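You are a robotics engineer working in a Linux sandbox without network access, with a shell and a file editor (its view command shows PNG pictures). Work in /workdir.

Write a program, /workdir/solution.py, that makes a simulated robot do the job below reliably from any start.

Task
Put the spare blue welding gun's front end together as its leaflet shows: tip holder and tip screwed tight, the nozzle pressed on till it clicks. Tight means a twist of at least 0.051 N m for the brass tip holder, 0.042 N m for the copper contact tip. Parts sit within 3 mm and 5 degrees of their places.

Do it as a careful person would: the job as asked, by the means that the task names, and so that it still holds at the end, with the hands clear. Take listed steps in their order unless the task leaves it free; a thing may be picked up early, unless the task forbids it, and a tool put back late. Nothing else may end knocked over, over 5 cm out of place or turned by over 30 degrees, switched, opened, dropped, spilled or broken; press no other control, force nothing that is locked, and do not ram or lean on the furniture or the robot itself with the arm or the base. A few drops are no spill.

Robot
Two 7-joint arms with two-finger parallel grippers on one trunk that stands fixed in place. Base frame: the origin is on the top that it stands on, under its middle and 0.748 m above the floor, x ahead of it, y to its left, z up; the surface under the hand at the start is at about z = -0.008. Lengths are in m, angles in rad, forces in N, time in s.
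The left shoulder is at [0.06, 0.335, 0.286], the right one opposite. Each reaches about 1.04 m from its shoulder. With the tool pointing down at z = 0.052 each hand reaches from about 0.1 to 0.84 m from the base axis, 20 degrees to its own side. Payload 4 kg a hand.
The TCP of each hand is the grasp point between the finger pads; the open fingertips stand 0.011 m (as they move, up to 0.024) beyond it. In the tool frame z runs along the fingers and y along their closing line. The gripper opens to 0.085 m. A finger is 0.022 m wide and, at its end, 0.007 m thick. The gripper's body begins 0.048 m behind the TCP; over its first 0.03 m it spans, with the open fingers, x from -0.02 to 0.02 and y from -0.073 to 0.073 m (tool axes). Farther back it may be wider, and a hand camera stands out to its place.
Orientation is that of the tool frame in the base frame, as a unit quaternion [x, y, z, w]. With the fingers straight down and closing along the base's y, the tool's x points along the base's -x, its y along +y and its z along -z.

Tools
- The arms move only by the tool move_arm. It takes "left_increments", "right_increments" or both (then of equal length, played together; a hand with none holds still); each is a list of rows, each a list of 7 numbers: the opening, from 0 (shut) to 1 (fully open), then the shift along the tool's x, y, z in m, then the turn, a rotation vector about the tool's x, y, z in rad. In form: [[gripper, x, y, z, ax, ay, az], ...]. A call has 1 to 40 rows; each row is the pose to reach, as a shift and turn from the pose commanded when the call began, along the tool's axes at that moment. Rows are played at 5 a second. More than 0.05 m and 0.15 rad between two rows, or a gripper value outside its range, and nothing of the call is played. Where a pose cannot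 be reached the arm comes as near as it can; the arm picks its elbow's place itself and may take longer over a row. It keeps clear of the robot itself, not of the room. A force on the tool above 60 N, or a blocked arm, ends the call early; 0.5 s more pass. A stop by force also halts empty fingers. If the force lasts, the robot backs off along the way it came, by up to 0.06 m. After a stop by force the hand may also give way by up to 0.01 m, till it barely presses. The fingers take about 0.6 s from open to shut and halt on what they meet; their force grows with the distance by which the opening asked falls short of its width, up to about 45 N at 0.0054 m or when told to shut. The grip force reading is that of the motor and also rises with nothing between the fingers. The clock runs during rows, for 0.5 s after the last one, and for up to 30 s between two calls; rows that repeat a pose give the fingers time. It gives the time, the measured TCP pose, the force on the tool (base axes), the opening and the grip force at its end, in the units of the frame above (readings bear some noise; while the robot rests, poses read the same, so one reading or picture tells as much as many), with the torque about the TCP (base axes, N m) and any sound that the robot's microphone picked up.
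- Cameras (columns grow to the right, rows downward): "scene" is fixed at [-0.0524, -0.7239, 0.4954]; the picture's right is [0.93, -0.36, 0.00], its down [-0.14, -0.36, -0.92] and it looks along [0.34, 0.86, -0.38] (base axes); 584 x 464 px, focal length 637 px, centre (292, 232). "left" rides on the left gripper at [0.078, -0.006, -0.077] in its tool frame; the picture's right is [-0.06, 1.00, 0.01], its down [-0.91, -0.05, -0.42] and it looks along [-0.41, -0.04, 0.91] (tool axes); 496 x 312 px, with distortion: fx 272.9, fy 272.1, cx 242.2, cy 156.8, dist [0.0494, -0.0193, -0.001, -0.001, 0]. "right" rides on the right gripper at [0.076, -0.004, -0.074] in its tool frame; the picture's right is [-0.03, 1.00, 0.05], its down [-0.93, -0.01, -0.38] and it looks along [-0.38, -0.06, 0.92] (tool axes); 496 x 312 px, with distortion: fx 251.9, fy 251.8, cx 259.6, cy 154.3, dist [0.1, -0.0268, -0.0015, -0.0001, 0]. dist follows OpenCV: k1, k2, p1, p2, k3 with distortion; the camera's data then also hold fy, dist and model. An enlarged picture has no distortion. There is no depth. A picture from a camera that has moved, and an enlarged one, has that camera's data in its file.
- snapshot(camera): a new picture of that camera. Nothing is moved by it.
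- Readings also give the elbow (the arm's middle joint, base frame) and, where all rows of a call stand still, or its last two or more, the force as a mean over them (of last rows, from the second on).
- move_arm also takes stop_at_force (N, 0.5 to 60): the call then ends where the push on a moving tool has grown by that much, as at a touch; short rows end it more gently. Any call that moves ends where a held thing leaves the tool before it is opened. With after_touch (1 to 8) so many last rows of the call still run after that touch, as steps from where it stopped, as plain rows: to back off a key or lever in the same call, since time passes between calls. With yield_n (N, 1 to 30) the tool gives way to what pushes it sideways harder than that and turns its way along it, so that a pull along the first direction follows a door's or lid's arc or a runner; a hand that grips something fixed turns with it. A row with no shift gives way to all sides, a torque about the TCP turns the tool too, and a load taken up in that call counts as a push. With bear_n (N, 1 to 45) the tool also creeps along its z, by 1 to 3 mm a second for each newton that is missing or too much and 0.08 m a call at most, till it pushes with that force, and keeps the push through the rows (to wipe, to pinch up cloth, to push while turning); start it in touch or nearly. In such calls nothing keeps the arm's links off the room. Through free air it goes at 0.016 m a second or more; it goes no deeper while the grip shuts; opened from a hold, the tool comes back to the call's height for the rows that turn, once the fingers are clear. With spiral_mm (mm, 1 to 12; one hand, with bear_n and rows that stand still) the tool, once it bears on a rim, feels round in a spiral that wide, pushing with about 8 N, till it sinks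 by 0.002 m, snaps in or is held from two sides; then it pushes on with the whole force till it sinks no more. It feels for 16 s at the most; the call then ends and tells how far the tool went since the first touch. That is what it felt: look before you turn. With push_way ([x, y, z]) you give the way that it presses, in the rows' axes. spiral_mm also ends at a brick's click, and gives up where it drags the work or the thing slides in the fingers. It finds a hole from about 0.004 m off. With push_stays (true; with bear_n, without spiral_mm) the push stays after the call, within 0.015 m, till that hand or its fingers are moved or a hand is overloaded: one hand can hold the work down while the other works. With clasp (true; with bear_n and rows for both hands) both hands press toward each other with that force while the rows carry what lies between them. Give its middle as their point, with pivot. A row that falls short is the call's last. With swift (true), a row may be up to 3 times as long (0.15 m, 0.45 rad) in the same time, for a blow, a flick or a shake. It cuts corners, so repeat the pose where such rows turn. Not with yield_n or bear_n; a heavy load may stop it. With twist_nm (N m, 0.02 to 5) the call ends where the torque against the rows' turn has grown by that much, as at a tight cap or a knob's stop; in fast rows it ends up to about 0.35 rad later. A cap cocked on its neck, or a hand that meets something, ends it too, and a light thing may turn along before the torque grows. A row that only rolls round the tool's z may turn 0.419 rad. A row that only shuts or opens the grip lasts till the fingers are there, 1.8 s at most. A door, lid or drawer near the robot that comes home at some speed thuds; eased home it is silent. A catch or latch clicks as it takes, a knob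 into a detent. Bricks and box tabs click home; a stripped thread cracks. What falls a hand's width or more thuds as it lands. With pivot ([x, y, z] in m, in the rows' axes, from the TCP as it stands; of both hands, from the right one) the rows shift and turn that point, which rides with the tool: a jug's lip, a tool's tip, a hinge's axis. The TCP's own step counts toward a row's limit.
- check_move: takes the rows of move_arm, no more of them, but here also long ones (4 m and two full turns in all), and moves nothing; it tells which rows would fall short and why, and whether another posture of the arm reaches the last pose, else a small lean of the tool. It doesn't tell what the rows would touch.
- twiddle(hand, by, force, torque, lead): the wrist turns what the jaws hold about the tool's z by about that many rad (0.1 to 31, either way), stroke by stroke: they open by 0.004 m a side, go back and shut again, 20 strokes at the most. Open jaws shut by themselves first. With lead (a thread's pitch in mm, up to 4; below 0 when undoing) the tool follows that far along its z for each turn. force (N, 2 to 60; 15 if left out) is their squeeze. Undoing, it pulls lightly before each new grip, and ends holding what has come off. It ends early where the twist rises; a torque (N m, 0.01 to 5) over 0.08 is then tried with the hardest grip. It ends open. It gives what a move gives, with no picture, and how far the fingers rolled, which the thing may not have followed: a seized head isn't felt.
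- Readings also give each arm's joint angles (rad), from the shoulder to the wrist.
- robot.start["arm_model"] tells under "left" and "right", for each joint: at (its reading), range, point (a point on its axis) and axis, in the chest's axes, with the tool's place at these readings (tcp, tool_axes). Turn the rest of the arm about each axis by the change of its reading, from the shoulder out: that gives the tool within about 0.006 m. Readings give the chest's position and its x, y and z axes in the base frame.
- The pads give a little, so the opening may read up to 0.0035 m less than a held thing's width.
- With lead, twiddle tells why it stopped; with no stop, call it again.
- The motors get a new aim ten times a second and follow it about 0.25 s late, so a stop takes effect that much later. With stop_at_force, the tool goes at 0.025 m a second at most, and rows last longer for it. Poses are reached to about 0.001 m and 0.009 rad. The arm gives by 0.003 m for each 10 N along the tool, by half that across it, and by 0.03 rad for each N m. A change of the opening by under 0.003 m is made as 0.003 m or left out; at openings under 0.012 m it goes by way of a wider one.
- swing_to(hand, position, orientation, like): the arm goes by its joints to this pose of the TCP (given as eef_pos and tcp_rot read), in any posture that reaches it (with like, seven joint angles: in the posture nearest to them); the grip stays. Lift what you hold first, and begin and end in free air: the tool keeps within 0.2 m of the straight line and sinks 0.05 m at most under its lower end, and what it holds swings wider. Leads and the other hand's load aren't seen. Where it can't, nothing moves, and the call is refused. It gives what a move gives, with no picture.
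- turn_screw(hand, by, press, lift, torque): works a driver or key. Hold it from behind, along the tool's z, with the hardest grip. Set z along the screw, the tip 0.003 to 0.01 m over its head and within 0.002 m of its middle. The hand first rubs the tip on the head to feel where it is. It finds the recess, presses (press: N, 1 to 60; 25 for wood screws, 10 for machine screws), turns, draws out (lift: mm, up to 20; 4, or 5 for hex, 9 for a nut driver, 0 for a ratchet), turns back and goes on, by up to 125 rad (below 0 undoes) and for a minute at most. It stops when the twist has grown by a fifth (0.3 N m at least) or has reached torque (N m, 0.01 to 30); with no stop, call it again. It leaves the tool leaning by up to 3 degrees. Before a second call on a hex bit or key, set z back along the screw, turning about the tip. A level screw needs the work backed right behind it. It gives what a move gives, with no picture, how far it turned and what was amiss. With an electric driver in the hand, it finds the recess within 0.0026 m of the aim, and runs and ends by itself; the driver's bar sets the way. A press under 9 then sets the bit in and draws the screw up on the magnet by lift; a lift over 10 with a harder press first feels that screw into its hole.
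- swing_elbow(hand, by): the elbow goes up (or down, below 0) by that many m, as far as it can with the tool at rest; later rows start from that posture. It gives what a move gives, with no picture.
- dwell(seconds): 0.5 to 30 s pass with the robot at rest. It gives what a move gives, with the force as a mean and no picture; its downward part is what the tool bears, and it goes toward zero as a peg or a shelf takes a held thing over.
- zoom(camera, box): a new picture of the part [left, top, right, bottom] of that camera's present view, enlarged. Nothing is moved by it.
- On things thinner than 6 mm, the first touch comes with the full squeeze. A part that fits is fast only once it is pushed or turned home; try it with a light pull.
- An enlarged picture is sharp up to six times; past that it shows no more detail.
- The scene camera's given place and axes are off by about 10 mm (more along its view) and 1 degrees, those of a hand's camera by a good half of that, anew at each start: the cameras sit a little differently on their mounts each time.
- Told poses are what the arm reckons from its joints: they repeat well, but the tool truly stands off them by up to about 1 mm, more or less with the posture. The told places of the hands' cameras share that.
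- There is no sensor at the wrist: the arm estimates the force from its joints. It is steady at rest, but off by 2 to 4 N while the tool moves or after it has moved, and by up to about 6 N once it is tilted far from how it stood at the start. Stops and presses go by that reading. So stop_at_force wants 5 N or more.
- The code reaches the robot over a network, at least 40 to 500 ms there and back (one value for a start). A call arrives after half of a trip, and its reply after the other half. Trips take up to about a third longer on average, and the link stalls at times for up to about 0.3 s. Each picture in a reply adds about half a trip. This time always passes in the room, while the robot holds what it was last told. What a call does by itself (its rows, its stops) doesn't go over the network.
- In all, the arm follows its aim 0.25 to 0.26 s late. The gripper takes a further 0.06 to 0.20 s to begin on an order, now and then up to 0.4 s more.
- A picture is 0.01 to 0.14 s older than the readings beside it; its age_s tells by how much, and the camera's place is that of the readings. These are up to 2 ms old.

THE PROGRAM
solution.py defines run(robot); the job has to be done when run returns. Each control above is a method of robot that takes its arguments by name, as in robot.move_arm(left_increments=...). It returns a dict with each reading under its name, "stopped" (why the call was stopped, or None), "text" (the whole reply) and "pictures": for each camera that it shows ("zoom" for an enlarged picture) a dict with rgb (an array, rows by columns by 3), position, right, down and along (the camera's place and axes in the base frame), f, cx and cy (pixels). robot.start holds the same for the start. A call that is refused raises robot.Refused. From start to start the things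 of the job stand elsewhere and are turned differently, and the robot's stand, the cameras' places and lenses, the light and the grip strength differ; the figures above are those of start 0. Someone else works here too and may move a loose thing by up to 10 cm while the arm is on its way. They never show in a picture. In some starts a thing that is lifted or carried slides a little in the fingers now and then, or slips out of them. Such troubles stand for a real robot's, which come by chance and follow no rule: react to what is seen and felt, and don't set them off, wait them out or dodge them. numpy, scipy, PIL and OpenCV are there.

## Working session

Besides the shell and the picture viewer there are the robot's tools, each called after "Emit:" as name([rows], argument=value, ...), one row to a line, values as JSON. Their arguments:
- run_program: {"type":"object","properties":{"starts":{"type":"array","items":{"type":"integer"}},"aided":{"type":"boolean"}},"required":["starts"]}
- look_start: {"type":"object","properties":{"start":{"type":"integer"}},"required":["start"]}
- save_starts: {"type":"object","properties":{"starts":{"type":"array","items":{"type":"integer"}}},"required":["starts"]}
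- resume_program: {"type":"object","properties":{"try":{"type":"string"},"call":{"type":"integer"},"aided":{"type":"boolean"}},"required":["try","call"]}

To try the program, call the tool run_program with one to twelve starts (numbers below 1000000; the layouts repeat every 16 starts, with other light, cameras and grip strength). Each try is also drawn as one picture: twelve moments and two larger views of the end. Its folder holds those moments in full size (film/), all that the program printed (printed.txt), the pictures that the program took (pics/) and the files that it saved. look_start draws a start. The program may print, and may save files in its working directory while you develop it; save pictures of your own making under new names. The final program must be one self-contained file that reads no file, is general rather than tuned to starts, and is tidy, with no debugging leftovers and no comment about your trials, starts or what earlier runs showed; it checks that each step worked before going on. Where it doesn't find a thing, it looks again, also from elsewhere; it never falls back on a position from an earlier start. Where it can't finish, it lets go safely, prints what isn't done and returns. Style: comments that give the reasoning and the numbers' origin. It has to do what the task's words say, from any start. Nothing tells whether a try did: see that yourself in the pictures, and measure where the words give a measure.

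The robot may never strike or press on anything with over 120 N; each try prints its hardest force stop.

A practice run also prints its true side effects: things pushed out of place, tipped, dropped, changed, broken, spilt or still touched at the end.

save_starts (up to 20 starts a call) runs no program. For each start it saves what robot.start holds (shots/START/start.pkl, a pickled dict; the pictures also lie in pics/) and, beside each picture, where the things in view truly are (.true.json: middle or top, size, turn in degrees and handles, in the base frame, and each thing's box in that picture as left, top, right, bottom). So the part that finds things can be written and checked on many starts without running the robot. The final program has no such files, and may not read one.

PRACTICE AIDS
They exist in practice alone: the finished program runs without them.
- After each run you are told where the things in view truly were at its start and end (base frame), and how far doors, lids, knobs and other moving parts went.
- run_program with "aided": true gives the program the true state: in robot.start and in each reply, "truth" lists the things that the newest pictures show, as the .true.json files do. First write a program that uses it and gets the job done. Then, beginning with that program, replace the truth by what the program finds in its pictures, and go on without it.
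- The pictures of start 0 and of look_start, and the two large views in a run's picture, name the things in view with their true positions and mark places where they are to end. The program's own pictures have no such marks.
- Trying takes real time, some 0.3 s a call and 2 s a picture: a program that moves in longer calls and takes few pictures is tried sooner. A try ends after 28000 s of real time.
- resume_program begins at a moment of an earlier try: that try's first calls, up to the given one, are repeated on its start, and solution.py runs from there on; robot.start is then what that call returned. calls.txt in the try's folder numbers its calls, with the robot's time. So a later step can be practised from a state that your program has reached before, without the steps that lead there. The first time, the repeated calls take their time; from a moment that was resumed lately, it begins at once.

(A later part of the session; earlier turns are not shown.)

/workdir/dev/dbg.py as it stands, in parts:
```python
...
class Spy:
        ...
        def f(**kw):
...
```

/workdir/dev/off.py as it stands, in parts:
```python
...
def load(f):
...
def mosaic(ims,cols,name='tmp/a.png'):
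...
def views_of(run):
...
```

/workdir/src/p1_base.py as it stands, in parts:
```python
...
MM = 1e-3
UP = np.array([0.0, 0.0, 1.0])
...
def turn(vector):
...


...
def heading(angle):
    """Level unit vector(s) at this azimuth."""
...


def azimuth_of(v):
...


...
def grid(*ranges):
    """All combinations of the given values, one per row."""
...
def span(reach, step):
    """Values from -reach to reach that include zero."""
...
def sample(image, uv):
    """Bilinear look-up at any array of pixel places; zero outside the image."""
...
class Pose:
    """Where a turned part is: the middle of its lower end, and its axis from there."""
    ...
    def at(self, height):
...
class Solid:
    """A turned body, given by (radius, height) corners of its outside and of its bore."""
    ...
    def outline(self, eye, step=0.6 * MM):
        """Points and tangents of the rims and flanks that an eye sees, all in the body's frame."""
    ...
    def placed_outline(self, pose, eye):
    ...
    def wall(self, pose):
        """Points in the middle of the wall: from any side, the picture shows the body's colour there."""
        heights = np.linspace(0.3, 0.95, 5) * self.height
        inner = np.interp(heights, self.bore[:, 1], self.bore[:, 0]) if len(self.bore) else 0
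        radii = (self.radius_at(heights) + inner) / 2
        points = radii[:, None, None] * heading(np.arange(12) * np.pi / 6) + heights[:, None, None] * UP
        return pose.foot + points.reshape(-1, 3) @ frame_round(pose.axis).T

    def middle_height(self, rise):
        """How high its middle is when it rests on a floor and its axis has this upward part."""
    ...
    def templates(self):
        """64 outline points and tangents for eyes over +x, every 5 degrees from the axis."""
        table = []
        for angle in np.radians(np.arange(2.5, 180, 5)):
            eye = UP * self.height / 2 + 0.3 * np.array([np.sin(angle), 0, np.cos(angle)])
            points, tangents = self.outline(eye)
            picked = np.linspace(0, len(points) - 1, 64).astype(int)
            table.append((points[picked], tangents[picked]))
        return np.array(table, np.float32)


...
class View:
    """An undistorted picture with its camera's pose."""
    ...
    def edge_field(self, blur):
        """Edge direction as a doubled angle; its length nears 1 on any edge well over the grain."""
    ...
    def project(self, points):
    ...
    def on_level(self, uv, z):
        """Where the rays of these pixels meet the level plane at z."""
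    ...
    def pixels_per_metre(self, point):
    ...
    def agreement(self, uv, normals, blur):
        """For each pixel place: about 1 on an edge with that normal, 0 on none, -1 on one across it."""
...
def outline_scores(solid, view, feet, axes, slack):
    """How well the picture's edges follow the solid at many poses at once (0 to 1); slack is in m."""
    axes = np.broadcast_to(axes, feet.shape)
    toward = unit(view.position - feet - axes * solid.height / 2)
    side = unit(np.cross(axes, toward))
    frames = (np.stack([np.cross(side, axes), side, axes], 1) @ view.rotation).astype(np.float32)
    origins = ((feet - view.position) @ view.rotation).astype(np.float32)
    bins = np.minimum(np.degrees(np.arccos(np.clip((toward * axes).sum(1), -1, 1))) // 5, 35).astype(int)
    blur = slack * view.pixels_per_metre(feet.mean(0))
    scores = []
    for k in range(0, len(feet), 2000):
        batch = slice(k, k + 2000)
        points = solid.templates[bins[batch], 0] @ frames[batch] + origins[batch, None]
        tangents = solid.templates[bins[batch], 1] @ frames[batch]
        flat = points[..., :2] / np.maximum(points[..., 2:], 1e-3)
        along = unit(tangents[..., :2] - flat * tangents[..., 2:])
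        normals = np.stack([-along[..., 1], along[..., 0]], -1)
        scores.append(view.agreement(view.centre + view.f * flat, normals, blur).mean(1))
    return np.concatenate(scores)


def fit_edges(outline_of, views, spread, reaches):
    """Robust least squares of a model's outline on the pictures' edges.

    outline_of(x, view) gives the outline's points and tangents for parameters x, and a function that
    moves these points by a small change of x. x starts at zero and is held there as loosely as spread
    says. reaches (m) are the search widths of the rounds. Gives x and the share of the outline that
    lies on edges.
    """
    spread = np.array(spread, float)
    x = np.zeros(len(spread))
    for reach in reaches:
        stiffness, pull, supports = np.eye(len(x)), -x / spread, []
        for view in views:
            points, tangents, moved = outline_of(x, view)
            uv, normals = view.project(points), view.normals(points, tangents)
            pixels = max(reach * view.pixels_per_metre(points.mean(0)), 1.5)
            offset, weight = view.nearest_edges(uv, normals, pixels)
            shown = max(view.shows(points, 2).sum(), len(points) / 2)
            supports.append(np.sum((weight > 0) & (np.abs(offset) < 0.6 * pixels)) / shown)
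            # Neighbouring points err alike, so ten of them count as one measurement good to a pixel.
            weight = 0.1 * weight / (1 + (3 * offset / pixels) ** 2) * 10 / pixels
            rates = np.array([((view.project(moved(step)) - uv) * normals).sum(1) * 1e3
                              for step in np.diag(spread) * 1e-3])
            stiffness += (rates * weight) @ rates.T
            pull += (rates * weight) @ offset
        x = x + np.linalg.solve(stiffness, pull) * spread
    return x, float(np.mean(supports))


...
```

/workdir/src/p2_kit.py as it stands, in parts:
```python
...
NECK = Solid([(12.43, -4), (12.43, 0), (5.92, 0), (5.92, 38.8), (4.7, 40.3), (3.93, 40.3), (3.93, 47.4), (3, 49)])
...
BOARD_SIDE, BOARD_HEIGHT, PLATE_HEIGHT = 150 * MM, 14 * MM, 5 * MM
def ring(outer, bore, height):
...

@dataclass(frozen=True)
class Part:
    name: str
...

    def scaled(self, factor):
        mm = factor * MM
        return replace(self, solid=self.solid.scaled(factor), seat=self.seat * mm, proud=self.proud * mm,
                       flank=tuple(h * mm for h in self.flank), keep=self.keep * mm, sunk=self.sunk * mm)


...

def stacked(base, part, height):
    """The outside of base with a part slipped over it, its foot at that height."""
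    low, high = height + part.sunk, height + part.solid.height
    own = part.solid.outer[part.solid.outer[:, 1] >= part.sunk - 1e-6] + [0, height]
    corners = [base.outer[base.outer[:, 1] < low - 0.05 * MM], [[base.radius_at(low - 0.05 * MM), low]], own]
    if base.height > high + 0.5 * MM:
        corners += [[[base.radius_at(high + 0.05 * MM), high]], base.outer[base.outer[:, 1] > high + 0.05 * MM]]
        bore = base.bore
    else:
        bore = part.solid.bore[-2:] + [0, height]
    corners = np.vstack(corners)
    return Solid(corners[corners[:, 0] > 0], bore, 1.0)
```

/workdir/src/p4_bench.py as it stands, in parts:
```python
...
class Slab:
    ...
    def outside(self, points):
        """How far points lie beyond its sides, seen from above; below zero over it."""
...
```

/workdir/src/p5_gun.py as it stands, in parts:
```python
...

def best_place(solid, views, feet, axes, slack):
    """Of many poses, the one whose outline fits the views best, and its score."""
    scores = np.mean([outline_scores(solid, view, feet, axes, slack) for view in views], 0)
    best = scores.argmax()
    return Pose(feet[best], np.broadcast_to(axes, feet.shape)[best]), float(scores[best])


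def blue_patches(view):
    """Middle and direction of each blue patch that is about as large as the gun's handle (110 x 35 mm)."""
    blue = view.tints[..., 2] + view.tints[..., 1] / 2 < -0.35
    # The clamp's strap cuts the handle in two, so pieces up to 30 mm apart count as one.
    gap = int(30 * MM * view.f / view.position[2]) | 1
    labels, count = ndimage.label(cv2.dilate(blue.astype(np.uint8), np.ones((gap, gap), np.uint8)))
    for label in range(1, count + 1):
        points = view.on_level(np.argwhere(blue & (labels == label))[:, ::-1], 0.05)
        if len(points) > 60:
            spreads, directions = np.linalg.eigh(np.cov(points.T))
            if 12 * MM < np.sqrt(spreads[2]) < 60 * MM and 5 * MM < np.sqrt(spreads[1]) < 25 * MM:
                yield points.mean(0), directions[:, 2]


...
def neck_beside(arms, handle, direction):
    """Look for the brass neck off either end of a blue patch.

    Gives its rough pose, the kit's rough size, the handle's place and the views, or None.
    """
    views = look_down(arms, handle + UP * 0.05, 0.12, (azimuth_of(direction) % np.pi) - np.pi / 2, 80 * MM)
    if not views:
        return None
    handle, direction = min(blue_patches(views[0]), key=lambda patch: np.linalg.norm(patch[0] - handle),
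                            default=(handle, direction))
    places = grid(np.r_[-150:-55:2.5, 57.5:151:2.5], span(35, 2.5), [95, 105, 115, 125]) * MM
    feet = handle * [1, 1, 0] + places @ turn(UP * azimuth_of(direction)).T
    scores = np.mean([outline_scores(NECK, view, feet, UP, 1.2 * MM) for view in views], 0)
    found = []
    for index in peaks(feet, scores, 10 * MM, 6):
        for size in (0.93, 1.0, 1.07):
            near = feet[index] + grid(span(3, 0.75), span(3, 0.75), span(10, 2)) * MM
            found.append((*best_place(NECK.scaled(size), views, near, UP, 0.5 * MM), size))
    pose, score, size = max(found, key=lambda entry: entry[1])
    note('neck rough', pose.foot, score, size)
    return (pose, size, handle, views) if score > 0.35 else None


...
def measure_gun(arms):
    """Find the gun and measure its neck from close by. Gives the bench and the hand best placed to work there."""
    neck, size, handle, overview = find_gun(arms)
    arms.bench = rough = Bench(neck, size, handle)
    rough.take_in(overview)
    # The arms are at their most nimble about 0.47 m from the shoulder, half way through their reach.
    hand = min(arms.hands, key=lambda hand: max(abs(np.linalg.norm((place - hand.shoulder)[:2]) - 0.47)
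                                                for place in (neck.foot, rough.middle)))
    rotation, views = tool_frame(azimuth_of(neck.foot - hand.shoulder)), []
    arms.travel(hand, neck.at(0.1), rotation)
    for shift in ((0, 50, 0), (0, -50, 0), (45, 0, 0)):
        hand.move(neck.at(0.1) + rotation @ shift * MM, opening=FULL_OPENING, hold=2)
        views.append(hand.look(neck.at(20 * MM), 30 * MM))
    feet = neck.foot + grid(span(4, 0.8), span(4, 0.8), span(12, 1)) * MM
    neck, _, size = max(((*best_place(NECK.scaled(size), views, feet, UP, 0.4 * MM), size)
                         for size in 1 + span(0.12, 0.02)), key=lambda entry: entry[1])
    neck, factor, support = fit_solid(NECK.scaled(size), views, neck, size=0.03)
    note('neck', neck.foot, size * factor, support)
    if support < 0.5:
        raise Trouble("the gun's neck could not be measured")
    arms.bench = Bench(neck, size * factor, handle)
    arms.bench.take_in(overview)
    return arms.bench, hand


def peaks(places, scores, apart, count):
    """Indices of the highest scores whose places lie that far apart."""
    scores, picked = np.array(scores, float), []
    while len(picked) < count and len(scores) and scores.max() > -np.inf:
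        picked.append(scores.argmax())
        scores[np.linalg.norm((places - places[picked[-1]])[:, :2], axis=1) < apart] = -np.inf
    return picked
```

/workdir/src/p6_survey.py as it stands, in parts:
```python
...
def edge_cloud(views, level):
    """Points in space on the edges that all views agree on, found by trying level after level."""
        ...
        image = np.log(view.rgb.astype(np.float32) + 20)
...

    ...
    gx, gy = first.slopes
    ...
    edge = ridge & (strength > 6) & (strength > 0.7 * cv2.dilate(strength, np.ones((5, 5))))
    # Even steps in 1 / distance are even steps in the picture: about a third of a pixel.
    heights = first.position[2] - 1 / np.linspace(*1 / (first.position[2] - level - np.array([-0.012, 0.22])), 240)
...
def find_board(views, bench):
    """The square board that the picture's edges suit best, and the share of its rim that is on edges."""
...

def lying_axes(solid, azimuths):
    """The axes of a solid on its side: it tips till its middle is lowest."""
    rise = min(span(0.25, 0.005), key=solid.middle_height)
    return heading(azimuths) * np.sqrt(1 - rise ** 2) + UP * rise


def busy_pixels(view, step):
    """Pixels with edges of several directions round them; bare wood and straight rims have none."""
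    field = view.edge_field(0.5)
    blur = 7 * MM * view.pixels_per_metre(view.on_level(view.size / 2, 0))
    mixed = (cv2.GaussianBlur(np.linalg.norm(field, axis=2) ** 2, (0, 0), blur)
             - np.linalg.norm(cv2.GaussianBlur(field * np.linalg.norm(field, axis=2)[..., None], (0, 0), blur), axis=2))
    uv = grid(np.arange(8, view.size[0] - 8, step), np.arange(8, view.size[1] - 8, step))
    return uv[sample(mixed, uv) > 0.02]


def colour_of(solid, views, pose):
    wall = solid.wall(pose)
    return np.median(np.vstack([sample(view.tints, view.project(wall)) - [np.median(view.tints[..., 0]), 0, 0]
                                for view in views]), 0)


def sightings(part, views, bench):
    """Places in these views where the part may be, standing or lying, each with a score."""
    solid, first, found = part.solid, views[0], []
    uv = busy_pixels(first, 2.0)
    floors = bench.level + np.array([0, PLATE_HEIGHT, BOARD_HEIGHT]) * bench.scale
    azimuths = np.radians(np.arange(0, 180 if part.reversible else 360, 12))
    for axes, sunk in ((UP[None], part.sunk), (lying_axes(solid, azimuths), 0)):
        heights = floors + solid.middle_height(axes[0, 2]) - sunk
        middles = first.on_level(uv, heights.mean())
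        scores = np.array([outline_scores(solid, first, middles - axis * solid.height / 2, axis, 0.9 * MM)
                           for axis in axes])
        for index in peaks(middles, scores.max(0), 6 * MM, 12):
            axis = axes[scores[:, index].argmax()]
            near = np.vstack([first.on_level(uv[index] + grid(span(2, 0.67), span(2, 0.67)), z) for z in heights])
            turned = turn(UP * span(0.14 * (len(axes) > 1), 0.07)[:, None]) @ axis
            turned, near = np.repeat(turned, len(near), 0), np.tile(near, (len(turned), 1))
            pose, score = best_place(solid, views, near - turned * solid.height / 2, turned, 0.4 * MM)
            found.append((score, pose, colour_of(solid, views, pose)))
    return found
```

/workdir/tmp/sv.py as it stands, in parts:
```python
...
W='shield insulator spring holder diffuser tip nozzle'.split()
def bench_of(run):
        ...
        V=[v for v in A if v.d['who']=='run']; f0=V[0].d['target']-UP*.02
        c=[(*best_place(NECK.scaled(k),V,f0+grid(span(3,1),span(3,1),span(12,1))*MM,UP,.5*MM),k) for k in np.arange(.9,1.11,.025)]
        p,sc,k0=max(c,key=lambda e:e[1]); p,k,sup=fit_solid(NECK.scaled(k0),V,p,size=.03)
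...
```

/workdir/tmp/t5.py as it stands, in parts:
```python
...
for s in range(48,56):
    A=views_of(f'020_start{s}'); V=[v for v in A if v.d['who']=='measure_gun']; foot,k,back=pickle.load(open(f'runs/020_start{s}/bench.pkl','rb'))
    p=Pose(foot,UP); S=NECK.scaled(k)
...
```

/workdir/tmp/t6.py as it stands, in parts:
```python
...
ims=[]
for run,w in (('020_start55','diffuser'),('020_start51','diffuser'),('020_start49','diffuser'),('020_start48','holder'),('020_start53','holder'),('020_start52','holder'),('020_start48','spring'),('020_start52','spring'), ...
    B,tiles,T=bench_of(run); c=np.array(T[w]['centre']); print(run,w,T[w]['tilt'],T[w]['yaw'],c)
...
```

View /workdir/tmp/a.png

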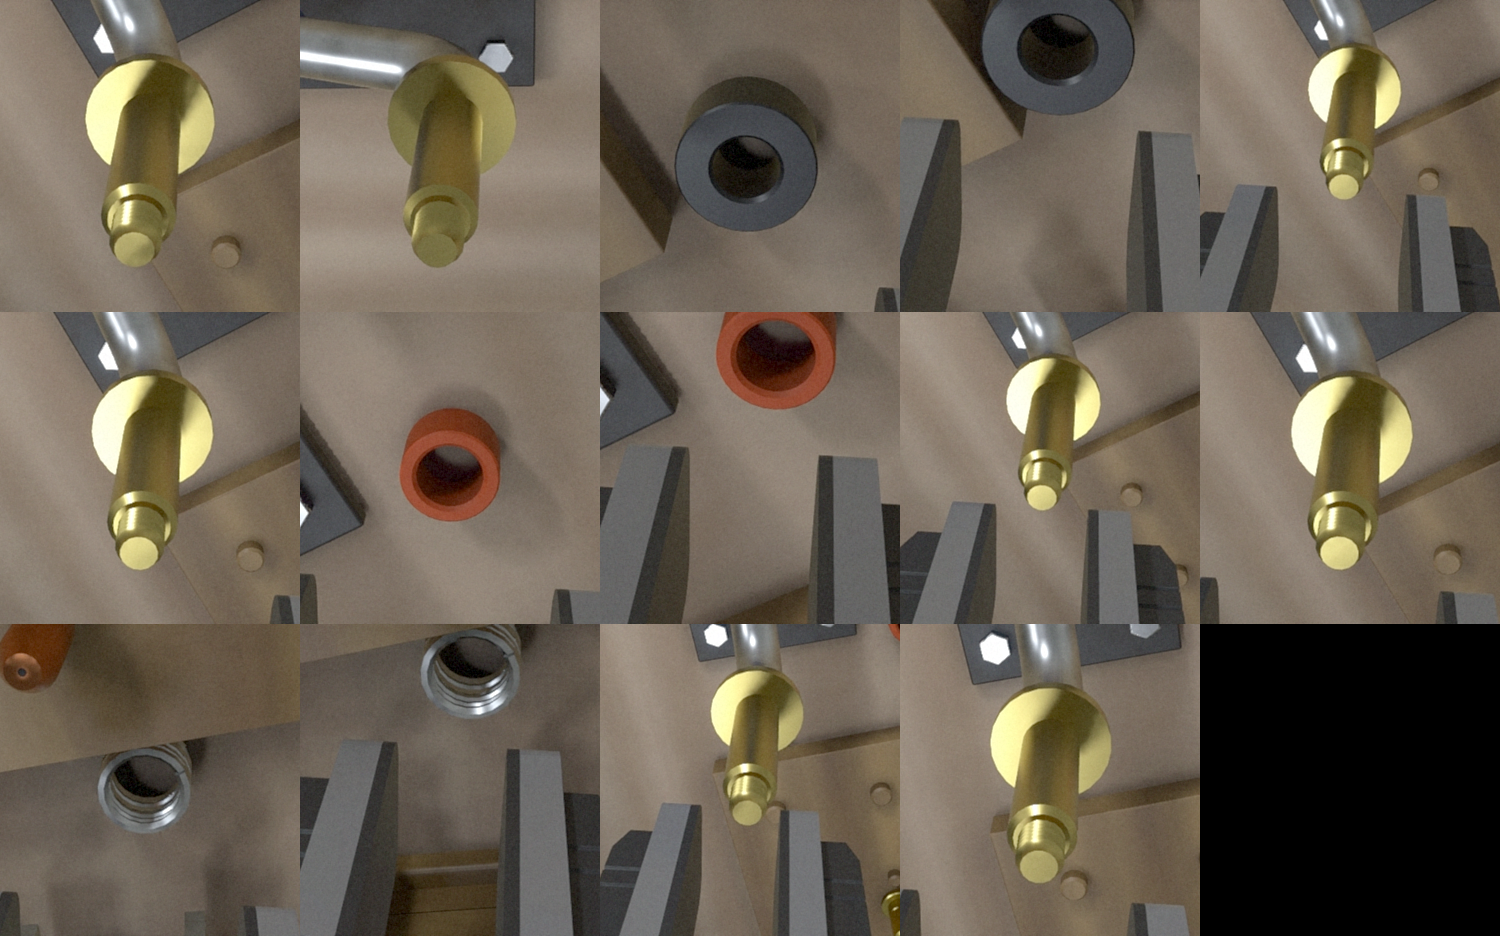

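```bash
cd /workdir && python3 - <<'E'
s=open('src/p6_survey.py').read()
s=s[:s.index('def lying_axes')].rstrip()+'\n'
s+='''

def lying_axes(solid, azimuths):
    """The axes of a solid on its side: it tips till its middle is lowest."""
    rise = min(span(0.25, 0.005), key=solid.middle_height)
    return heading(azimuths) * np.sqrt(1 - rise ** 2) + UP * rise


def busy_pixels(view):
    """Every other pixel that has edges of several directions round it; bare wood and straight rims have none."""
    field = view.edge_field(0.5)
    strength = np.linalg.norm(field, axis=2, keepdims=True)
    blur = 7 * MM * view.pixels_per_metre(view.on_level(view.size / 2, 0))
    near = cv2.GaussianBlur(np.dstack([strength, field]) * strength, (0, 0), blur)
    uv = grid(np.arange(8, view.size[0] - 8, 2), np.arange(8, view.size[1] - 8, 2))
    return uv[sample(near[..., 0] - np.hypot(near[..., 1], near[..., 2]), uv) > 0.015]


def likeness(part, view):
    """For each pixel: 1 within the part's range of colours, falling to 0 outside it."""
    tints = view.tints - [np.median(view.tints[..., 0]), 0, 0]
    low, high = np.array(part.colour).T
    excess = np.maximum(np.maximum(low - tints, tints - high), 0) / [0.2, 0.07, 0.08]
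    return np.exp(-(excess ** 2).sum(2) / 2).astype(np.float32)


def sightings(part, views, bench):
    """Poses in which these views may show the part, standing or lying, each with a score from 0 to 1."""
    solid, first, found = part.solid, views[0], []
    colours = [likeness(part, view) for view in views]
    uv = busy_pixels(first)
    uv = uv[sample(cv2.blur(colours[0], (21, 21)), uv) > 0.1]
    floors = bench.level + np.array([0, PLATE_HEIGHT, BOARD_HEIGHT]) * bench.scale
    lying = lying_axes(solid, np.radians(np.arange(0, 180 if part.reversible else 360, 12)))
    for axes, sunk, swivel in ((UP[None], part.sunk, 0), (lying, 0, 0.14)) if len(uv) else ():
        heights = floors + solid.middle_height(axes[0, 2]) - sunk
        middles, scores = first.on_level(uv, heights.mean()), []
        for axis in axes:
            feet = middles - axis * solid.height / 2
            walls = feet[:, None] + solid.wall(Pose(np.zeros(3), axis))[::5]
            scores.append(outline_scores(solid, first, feet, axis, 0.9 * MM)
                          * sample(colours[0], first.project(walls)).mean(1))
        scores = np.array(scores)
        # One view can't tell on which floor a thing is, nor a flat ring from a tall one; all four can.
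        for index in peaks(middles, scores.max(0), 6 * MM, 12):
            near = np.vstack([first.on_level(uv[index] + grid(span(3, 0.75), span(3, 0.75)), z) for z in heights])
            turned = turn(UP * span(swivel, 0.07)[:, None]) @ axes[scores[:, index].argmax()]
            pose, score = best_pose(solid, views, near, turned, 0.4 * MM)
            shares = [sample(colour, view.project(solid.wall(pose))) for view, colour in zip(views, colours)]
            found.append((score * float(np.mean(shares)), pose))
    return found
'''
open('src/p6_survey.py','w').write(s)

s=open('src/p5_gun.py').read()
a=s.index('def best_place'); b=s.index('def blue_patches')
s=s[:a]+s[b:]
a=s.index('def peaks(')
peaks=s[a:]; s=s[:a].rstrip()+'\n'
s=s.replace('''            near = feet[index] + grid(span(3, 0.75), span(3, 0.75), span(10, 2)) * MM
            found.append((*best_place(NECK.scaled(size), views, near, UP, 0.5 * MM), size))''','''            near = feet[index] + UP * NECK.height / 2 + grid(span(3, 0.75), span(3, 0.75), span(10, 2)) * MM
            found.append((*best_pose(NECK.scaled(size), views, near, [UP], 0.5 * MM), size))''')
s=s.replace('''    feet = neck.foot + grid(span(4, 0.8), span(4, 0.8), span(12, 1)) * MM
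    neck, _, size = max(((*best_place(NECK.scaled(size), views, feet, UP, 0.4 * MM), size)''','''    near = neck.at(NECK.height / 2) + grid(span(4, 0.8), span(4, 0.8), span(12, 1)) * MM
    neck, _, size = max(((*best_pose(NECK.scaled(size), views, near, [UP], 0.4 * MM), size)''')
open('src/p5_gun.py','w').write(s)

s=open('src/p1_base.py').read()
s=s.replace('''def fit_edges(''','''def best_pose(solid, views, middles, axes, slack):
    """Of all these middles with all these axes, the pose whose outline fits the views best, and its score."""
    axes, middles = np.repeat(axes, len(middles), 0), np.tile(middles, (len(axes), 1))
    feet = middles - axes * solid.height / 2
    scores = np.mean([outline_scores(solid, view, feet, axes, slack) for view in views], 0)
    best = scores.argmax()
    return Pose(feet[best], axes[best]), float(scores[best])


'''+peaks.rstrip()+'''


def fit_edges(''')
s=s.replace("heights = np.linspace(0.3, 0.95, 5) * self.height","heights = np.linspace(0.25, 0.95, 5) * self.height")
open('src/p1_base.py','w').write(s)

s=open('src/p2_kit.py').read()
a=s.index('KIT = ('); b=s.index('def stacked')
s=s[:a]+'''KIT = (
    Part('heat shield', ring(13.5, 6.4, 14), ((-1.6, 0), (-0.06, 0.03), (-0.14, 0.03)),
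         seat=0, flank=(0.5, 13.5), reversible=True),
    Part('insulator', ring(9.5, 6.4, 12), ((-1.4, 0), (0.6, 1.4), (-0.25, 0.45)),
         seat=14, flank=(0.5, 11.5), reversible=True),
    Part('spring', Solid([(8.9, 0), (8.9, 13.5)], [(6.8, 0), (6.8, 13.5)]), ((-1.1, 0.3), (-0.04, 0.12), (-0.1, 0.16)),
         seat=26, flank=(0.5, 13), reversible=True),
    Part('tip holder', Solid([(9.5, 0), (9.5, 3.5), (9, 4), (6.4, 4), (6.4, 27), (5.45, 28)],
                             [(5, 0), (4.2, 0.8), (3.3, 27.3), (3.95, 28)]), ((-1, 0.8), (0, 0.3), (0.42, 1.1)),
         seat=40.5, flank=(5, 26.5), keep=6.5, proud=5.2, pitch=1.25, torque=0.11),
    Part('diffuser', ring(9.5, 6.8, 20), ((0.15, 1.2), (-0.04, 0.05), (-0.07, 0.08)),
         seat=44.5, flank=(0.5, 19.5), reversible=True),
    Part('contact tip', Solid([(2.2, 0), (3, 0.8), (3, 7), (5, 7), (5, 25.7), (2.8, 31)]),
         ((-1.5, 0.4), (0.42, 1.1), (0.42, 1.4)),
         seat=61.4, flank=(8, 25.5), keep=8, proud=3.7, sunk=7, pitch=1.0, torque=0.085),
    Part('nozzle', Solid([(12.5, 0), (12.5, 58.5), (9.25, 81)], [(10, 0), (10, 58), (7.25, 81)]),
         ((-1.4, 1.2), (-0.06, 0.3), (-0.12, 0.45)), seat=14, flank=(22, 58), keep=18, proud=14.6),
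)


'''+s[b:]
a=s.index('@dataclass(frozen=True)\nclass Part'); b=s.index('    def scaled(self, factor)')
s=s[:a]+'''@dataclass(frozen=True, eq=False)
class Part:
    name: str
    solid: Solid
    colour: tuple          # ranges of its lightness (against the bench), redness and yellowness; see View.tints
    seat: float            # height of its foot on the gun when it is home
    flank: tuple           # the straight stretch of its side that the pads may hold
    keep: float = -9.0     # the pads stay above this height on it, clear of its collar and of the gun
    proud: float = 0.0     # how much higher than home it rests before it is screwed or pressed
    reversible: bool = False
    sunk: float = 0.0      # how deep it stands in the board
    pitch: float = 0.0     # of its thread, mm
    torque: float = 0.0    # to tighten it with, N m

'''+s[b:]
open('src/p2_kit.py','w').write(s)
E
sed -i 's/c=\[(\*best_place(NECK.scaled(k),V,f0+grid(span(3,1),span(3,1),span(12,1))\*MM,UP,/c=[(*best_pose(NECK.scaled(k),V,f0+UP*.0245+grid(span(3,1),span(3,1),span(12,1))*MM,[UP],/' tmp/sv.py
cat > tmp/det.py <<'E'
exec(open('tmp/sv.py').read())
for run in sys.argv[1:]:
    B,tiles,T=bench_of(run); out=[]; t0=time.time()
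    for w,part in zip(W,B.loose):
        F=sorted(sum([sightings(part,V,B) for V in tiles],[]),key=lambda f:-f[0]); mid=lambda f:f[1].at(part.solid.height/2)
        ok=[np.linalg.norm((mid(f)-T[w]['centre'])[:2])<.016 for f in F]
        tr=[f for f,o in zip(F,ok) if o][:1]; fa=[f for f,o in zip(F,ok) if not o][0]
        near=min(T.items(),key=lambda t:np.linalg.norm((mid(fa)-t[1]['centre'])[:2]))[1]
        near=near['name'].split()[-1][:4] if np.linalg.norm((mid(fa)-near['centre'])[:2])<.04 else '?'
        bad='' if not tr else ('!pose' if (tr[0][1].axis[2]>.5)!=(T[w]['tilt']<45) else '')+('!pos' if np.abs(mid(tr[0])-T[w]['centre']).max()>.0045 else '')
        out.append(f"{w[:3]} {tr[0][0] if tr else 0:.2f}{bad}/{fa[0]:.2f}{near}")
    print(run[-2:],'|'.join(out),round(time.time()-t0))
E
export OMP_NUM_THREADS=1; (timeout 550 python3 tmp/det.py 020_start{48,49,50,51} 019_start{32,33,34} > tmp/o1 2>&1 &  timeout 550 python3 tmp/det.py 020_start{52,53,54,55} 019_start{35,36,39} > tmp/o2 2>&1; wait); cat tmp/o1 tmp/o2
```

```text
48 shi 0.71/0.45?|ins 0.75/0.01insu|spr 0.42/0.46diff|hol 0.30/0.28inse|dif 0.47!pos/0.20spri|tip 0.30/0.06?|noz 0.47/0.29? 17
49 shi 0.79/0.38?|ins 0.74/0.03insu|spr 0.53!pos/0.44?|hol 0.27/0.34?|dif 0.46/0.26spri|tip 0.35/0.03?|noz 0.49/0.43nozz 18
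50 shi 0.72/0.37?|ins 0.70/0.01insu|spr 0.38!pos/0.52diff|hol 0.25/0.26nozz|dif 0.44/0.42?|tip 0.26/0.04shie|noz 0.49/0.30nozz 15
51 shi 0.65/0.32?|ins 0.64/0.01insu|spr 0.37/0.40diff|hol 0.35/0.14nozz|dif 0.50/0.21?|tip 0.36/0.03?|noz 0.41/0.28? 16
32 shi 0.66/0.37inse|ins 0.75/0.38guar|spr 0.37/0.43inse|hol 0.36/0.32inse|dif 0.51/0.32?|tip 0.53/0.07hold|noz 0.51/0.29tip 30
33 shi 0.70/0.35?|ins 0.68/0.38guar|spr 0.38/0.37guar|hol 0.44/0.21wash|dif 0.46/0.29?|tip 0.46/0.15hold|noz 0.54/0.38nozz 32
34 shi 0.67/0.40inse|ins 0.56/0.40guar|spr 0.27/0.46diff|hol 0.25/0.34inse|dif 0.36/0.35?|tip 0.45/0.17hold|noz 0.53/0.34nozz 31
52 shi 0.70/0.39?|ins 0.73/0.01insu|spr 0.38/0.39?|hol 0.40/0.22nozz|dif 0.48/0.23?|tip 0.46/0.08nozz|noz 0.45/0.30? 19
53 shi 0.61/0.30?|ins 0.64/0.04?|spr 0.39/0.34insu|hol 0.21/0.09inse|dif 0.33/0.33?|tip 0.31/0.04?|noz 0.51/0.37nozz 19
54 shi 0.63/0.42?|ins 0.74/0.01insu|spr 0.30/0.51diff|hol 0.26/0.25nozz|dif 0.48/0.45?|tip 0.27/0.08hold|noz 0.53/0.34nozz 18
55 shi 0.69/0.38?|ins 0.67/0.03insu|spr 0.41/0.39?|hol 0.29/0.24nozz|dif 0.51/0.17spri|tip 0.35/0.07?|noz 0.51/0.28spri 16
35 shi 0.72/0.45?|ins 0.69/0.35guar|spr 0.50/0.44?|hol 0.21/0.36inse|dif 0.50!pos/0.36?|tip 0.56/0.06?|noz 0.47/0.31? 30
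36 shi 0.61/0.35?|ins 0.67/0.38guar|spr 0.36/0.41?|hol 0.12/0.23?|dif 0.40/0.36?|tip 0.42/0.07spri|noz 0.47/0.31? 30
39 shi 0.64/0.43?|ins 0.72/0.37guar|spr 0.36/0.50diff|hol 0.30/0.20?|dif 0.54!pos/0.26?|tip 0.37/0.17nozz|noz 0.48/0.29? 30
```

```bash
cd /workdir && cat > tmp/t7.py <<'E'
exec(open('tmp/sv.py').read())
ims=[]
for run,w in (('020_start49','holder'),('019_start35','holder'),('019_start36','holder'),('020_start50','holder'),('020_start54','diffuser'),('020_start52','spring'),('019_start32','spring')):
    B,tiles,T=bench_of(run); part=B.loose[W.index(w)]; mid=lambda f:f[1].at(part.solid.height/2)
    F=sorted([(*f,V) for V in tiles for f in sightings(part,V,B)],key=lambda f:-f[0])
    ok=[np.linalg.norm((mid(f)-T[w]['centre'])[:2])<.016 for f in F]
    for f in [f for f,o in zip(F,ok) if o][:1]+[f for f,o in zip(F,ok) if not o][:3]:
        v=f[2][0]; c=tuple(map(float,np.round(v.project(mid(f))))); im=cv2.getRectSubPix(v.rgb,(61,61),c); im=cv2.resize((255*(im/255.)**.7).astype('u1'),None,fx=3,fy=3,interpolation=cv2.INTER_CUBIC)
        for u,vv in (v.project(part.solid.placed_outline(f[1],v.position)[0][::2])-c+30.5)*3: im[int(np.clip(vv,0,182)),int(np.clip(u,0,182))]=(0,255,255)
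        cv2.putText(im,f'{f[0]:.2f}',(2,14),0,.5,(255,255,0)); ims.append(im)
        l=cv2.resize(cv2.getRectSubPix(likeness(part,v),(61,61),c),None,fx=3,fy=3); ims.append(np.dstack([l*255]*3).astype('u1'))
mosaic(ims,8)
E
python3 tmp/t7.py
```

```text
(no output)
```

View /workdir/tmp/a.png

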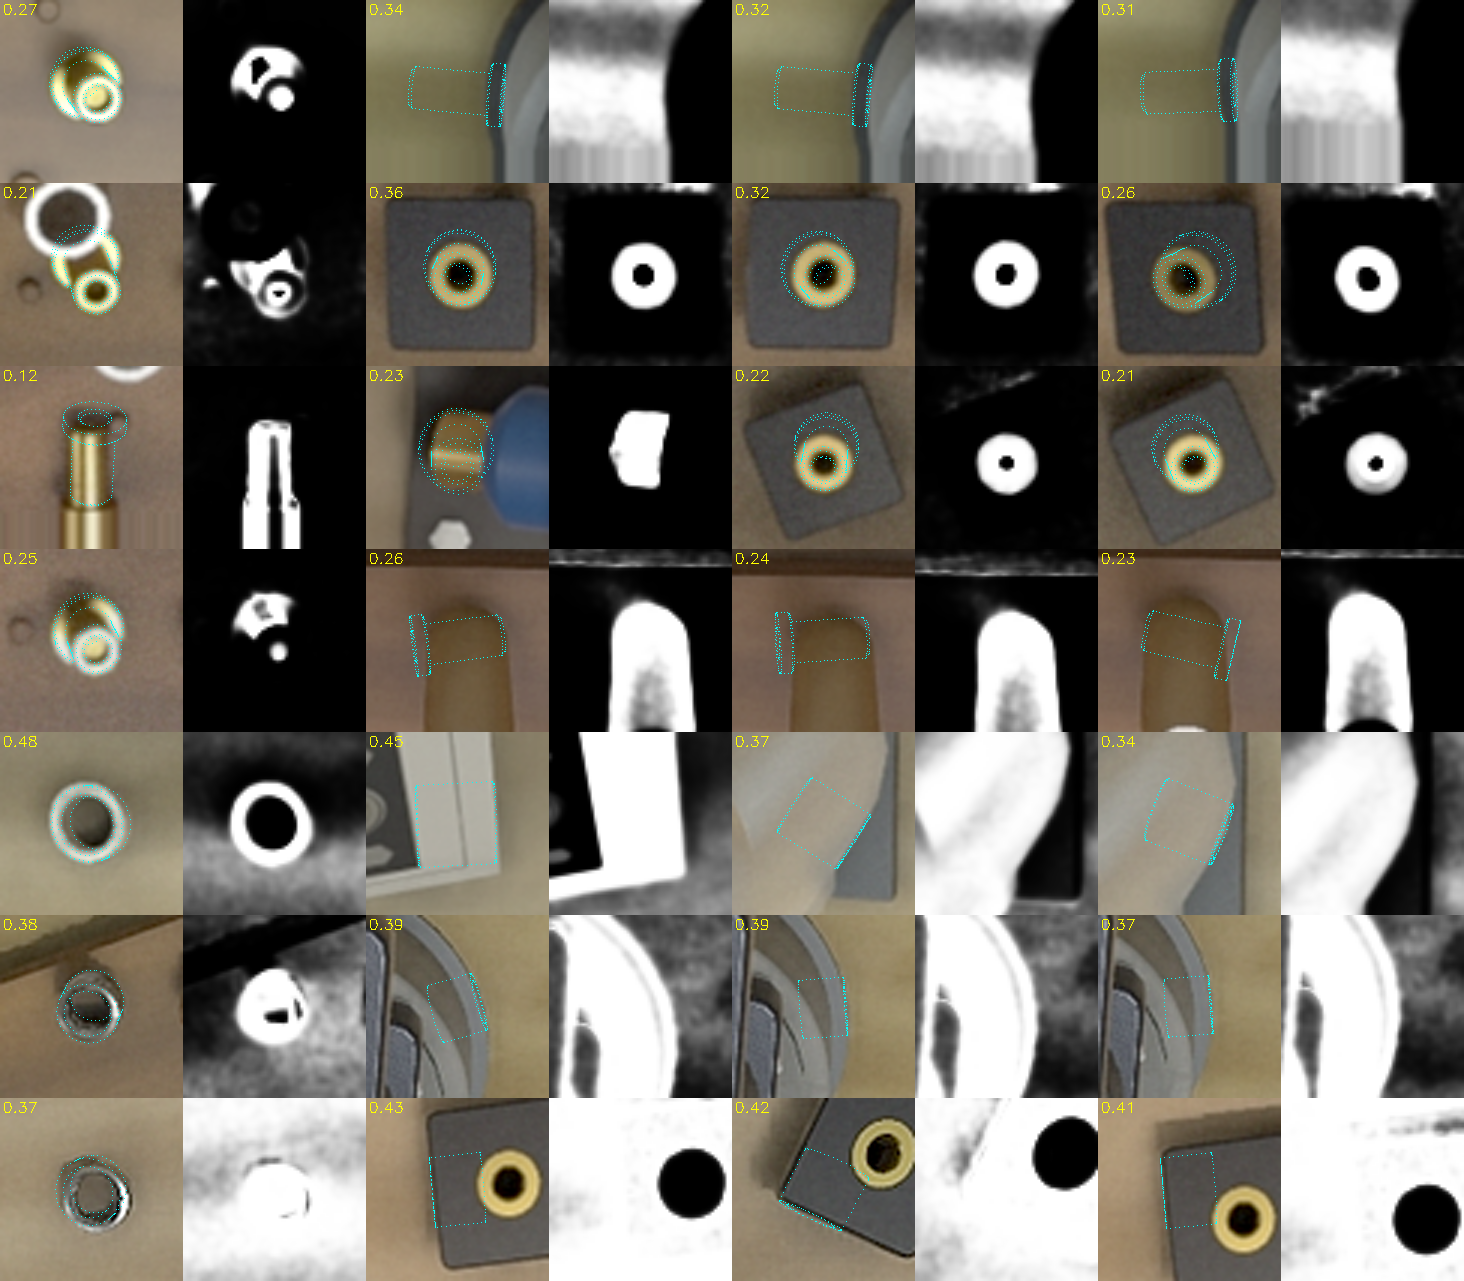

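```bash
cd /workdir && python3 - <<'E'
s=open('src/p1_base.py').read()
a=s.index('        """64 outline points'); b=s.index('        return np.array(table, np.float32)')
s=s[:a]+'''        """Outline points and tangents for eyes over +x, every 5 degrees from the axis.

        Each has 64 points, spread evenly as that eye sees them and sorted round the middle.
        """
        table = []
        for angle in np.radians(np.arange(2.5, 180, 5)):
            middle, facing = UP * self.height / 2, turn([0, angle, 0])
            points, tangents = self.outline(middle + 0.3 * facing[:, 2])
            flat = (points - middle) @ facing[:, :2]
            gaps = np.where(np.linalg.norm(tangents @ facing[:, :2], axis=1) > 0.3, np.inf, 0)
            picked = []
            for _ in range(64):
                picked.append(gaps.argmax())
                gaps = np.minimum(gaps, np.linalg.norm(flat - flat[picked[-1]], axis=1))
            picked.sort(key=lambda index: azimuth_of(flat[index]))
            table.append((points[picked], tangents[picked]))
'''+s[b:]
s=s.replace('''        scores.append(view.agreement(view.centre + view.f * flat, normals, blur).mean(1))
    return np.concatenate(scores)''','''        sectors = view.agreement(view.centre + view.f * flat, normals, blur).reshape(-1, 8, 8).mean(2)
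        # A thing that is there has edges all round; a chance fit has them on one or two sides.
        scores.append(sectors.mean(1) - 0.5 * sectors.std(1))
    return np.concatenate(scores)''')
open('src/p1_base.py','w').write(s)
s=open('src/p6_survey.py').read()
s=s.replace('''falling to 0 outside it."""''','''falling to 0 outside it. Glare may hide any colour."""''')
s=s.replace('''    return np.exp(-(excess ** 2).sum(2) / 2).astype(np.float32)''','''    return np.maximum(np.exp(-(excess ** 2).sum(2) / 2), 0.8 * (view.rgb.max(2) > 215)).astype(np.float32)''')
open('src/p6_survey.py','w').write(s)
E
export OMP_NUM_THREADS=1; (timeout 550 python3 tmp/det.py 020_start{48,49,50,51} 019_start{32,33,34} > tmp/o1 2>&1 &  timeout 550 python3 tmp/det.py 020_start{52,53,54,55} 019_start{35,36,39} > tmp/o2 2>&1; wait); cat tmp/o1 tmp/o2
```

```text
48 shi 0.64/0.21?|ins 0.72/0.00insu|spr 0.41/0.45diff|hol 0.28/0.19inse|dif 0.37!pos/0.17spri|tip 0.33/0.05hold|noz 0.36/0.20? 18
49 shi 0.72/0.21?|ins 0.69/0.06hold|spr 0.49/0.32shie|hol 0.28/0.17?|dif 0.59!pos/0.21spri|tip 0.37/0.05hold|noz 0.41/0.32insu 20
50 shi 0.65/0.20insu|ins 0.65/0.11inse|spr 0.35!pos/0.51diff|hol 0.20/0.14nozz|dif 0.38/0.25?|tip 0.26/0.04nozz|noz 0.38/0.24nozz 15
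51 shi 0.61/0.20diff|ins 0.58/0.05inse|spr 0.35/0.26shie|hol 0.33/0.09inse|dif 0.53/0.14spri|tip 0.40/0.04inse|noz 0.32/0.20insu 16
32 shi 0.57/0.21inse|ins 0.72/0.17guar|spr 0.36/0.33diff|hol 0.37/0.38inse|dif 0.43/0.12?|tip 0.43/0.07?|noz 0.42/0.19? 32
33 shi 0.63/0.24?|ins 0.64/0.20guar|spr 0.33/0.32wash|hol 0.39/0.19inse|dif 0.53/0.16?|tip 0.40/0.09hold|noz 0.44/0.31nozz 34
34 shi 0.61/0.25inse|ins 0.53/0.17guar|spr 0.22/0.43diff|hol 0.21/0.40inse|dif 0.28/0.18?|tip 0.35/0.09hold|noz 0.46/0.26nozz 34
52 shi 0.63/0.19?|ins 0.68/0.04inse|spr 0.35/0.37diff|hol 0.43/0.14?|dif 0.37/0.14?|tip 0.43/0.05insu|noz 0.32/0.22? 20
53 shi 0.54/0.19?|ins 0.56/0.02?|spr 0.36/0.28diff|hol 0.19/0.06inse|dif 0.27/0.11?|tip 0.37/0.02?|noz 0.37/0.26nozz 21
54 shi 0.59/0.29?|ins 0.71/0.10inse|spr 0.26/0.51diff|hol 0.26/0.13nozz|dif 0.43/0.26?|tip 0.30/0.04hold|noz 0.39/0.25nozz 19
55 shi 0.64/0.18?|ins 0.60/0.05hold|spr 0.41/0.25shie|hol 0.27/0.15nozz|dif 0.55/0.15spri|tip 0.34/0.04?|noz 0.40/0.21spri 17
35 shi 0.67/0.23?|ins 0.63/0.17guar|spr 0.45/0.26shie|hol 0.18/0.34inse|dif 0.46!pos/0.17?|tip 0.48/0.04insu|noz 0.37/0.27diff 32
36 shi 0.54/0.20?|ins 0.61/0.20guar|spr 0.31/0.26wash|hol 0.12/0.21inse|dif 0.33/0.15?|tip 0.28/0.07?|noz 0.33/0.26? 32
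39 shi 0.59/0.23?|ins 0.66/0.20guar|spr 0.32/0.46diff|hol 0.26/0.16?|dif 0.44!pos/0.14?|tip 0.32/0.12?|noz 0.37/0.24? 33
```

```bash
cd /workdir && cat > tmp/t8.py <<'E'
exec(open('tmp/sv.py').read())
A=views_of('020_start53'); B,tiles,T=bench_of('020_start53')
b,_=find_board(tiles[0],B); P=edge_cloud(tiles[0],B.level); P=P[b.outside(P)<-.005]
from scipy.cluster.hierarchy import fclusterdata
L=fclusterdata(P[:,:2],.006,'distance')
for l in set(L): Q=P[L==l]; print(len(Q),((Q.mean(0)-b.top)*1e3).round(0),(np.percentile(Q[:,2]-b.top[2],[10,50,90])*1e3).round(1))
v=[v for v in A if v.d['who']=='measure_gun'][0]
for h in (2,3,4,5,6):
  best=max(((*best_pose(Solid([(r,0),(r,h)]),[v],v.on_level(np.array([(458+250)/2,(1012-624)/2])+grid(span(8,.5),span(8,.5)),b.top[2]+h*MM/2),[UP],.1*MM),r) for r in np.arange(3,6.1,.25)),key=lambda e:e[1]); print(h,best[1:])
E
python3 tmp/t8.py; python3 - <<'E'
import pickle
s=pickle.load(open('/workdir/shots/0/start.pkl','rb')); print(s['arm_model']['left']['range'])
E
```

```text
17 [-50.  51.   4.] [1.6 3.4 5.1]
5 [-49.  69.   5.] [4.1 5.1 6.1]
35 [  5. -47.   5.] [-1.9 -0.1 24.1]
4 [68.  1. 12.] [10.7 11.8 14.1]
6 [60.  1. 83.] [81.7 83.4 84.5]
7 [57. 17.  6.] [4.4 6.8 7.5]
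1 [48.  8. 82.] [82.3 82.3 82.3]
1 [42.  5. 85.] [84.5 84.5 84.5]
1 [48. -6. 81.] [81.1 81.1 81.1]
3 [-17. -18.   2.] [1.6 1.6 1.6]
15 [1. 0. 4.] [1.6 5.1 5.1]
87 [ 3. 32.  7.] [ 1.6  6.8 11.8]
1 [21. 71.  2.] [1.6 1.6 1.6]
21 [-50.  -0.   4.] [1.6 5.1 6.8]
4 [-68. -34.  -1.] [-1.9 -1.  -0.1]
18 [-49. -51.   4.] [1.6 3.4 5.1]
1 [ 42. -70.   2.] [1.6 1.6 1.6]
2 (0.6278414130210876, np.float64(4.0))
3 (0.6302325129508972, np.float64(4.0))
4 (0.5580723881721497, np.float64(4.0))
5 (0.5619994401931763, np.float64(5.0))
6 (0.5383478403091431, np.float64(4.75))
[[-3.05433, 3.05433], [-2.19911, 2.19911], [-3.05433, 3.05433], [0.03491, 2.53073], [-3.05433, 3.05433], [-2.04204, 2.04204], [-3.05433, 3.05433]]
```

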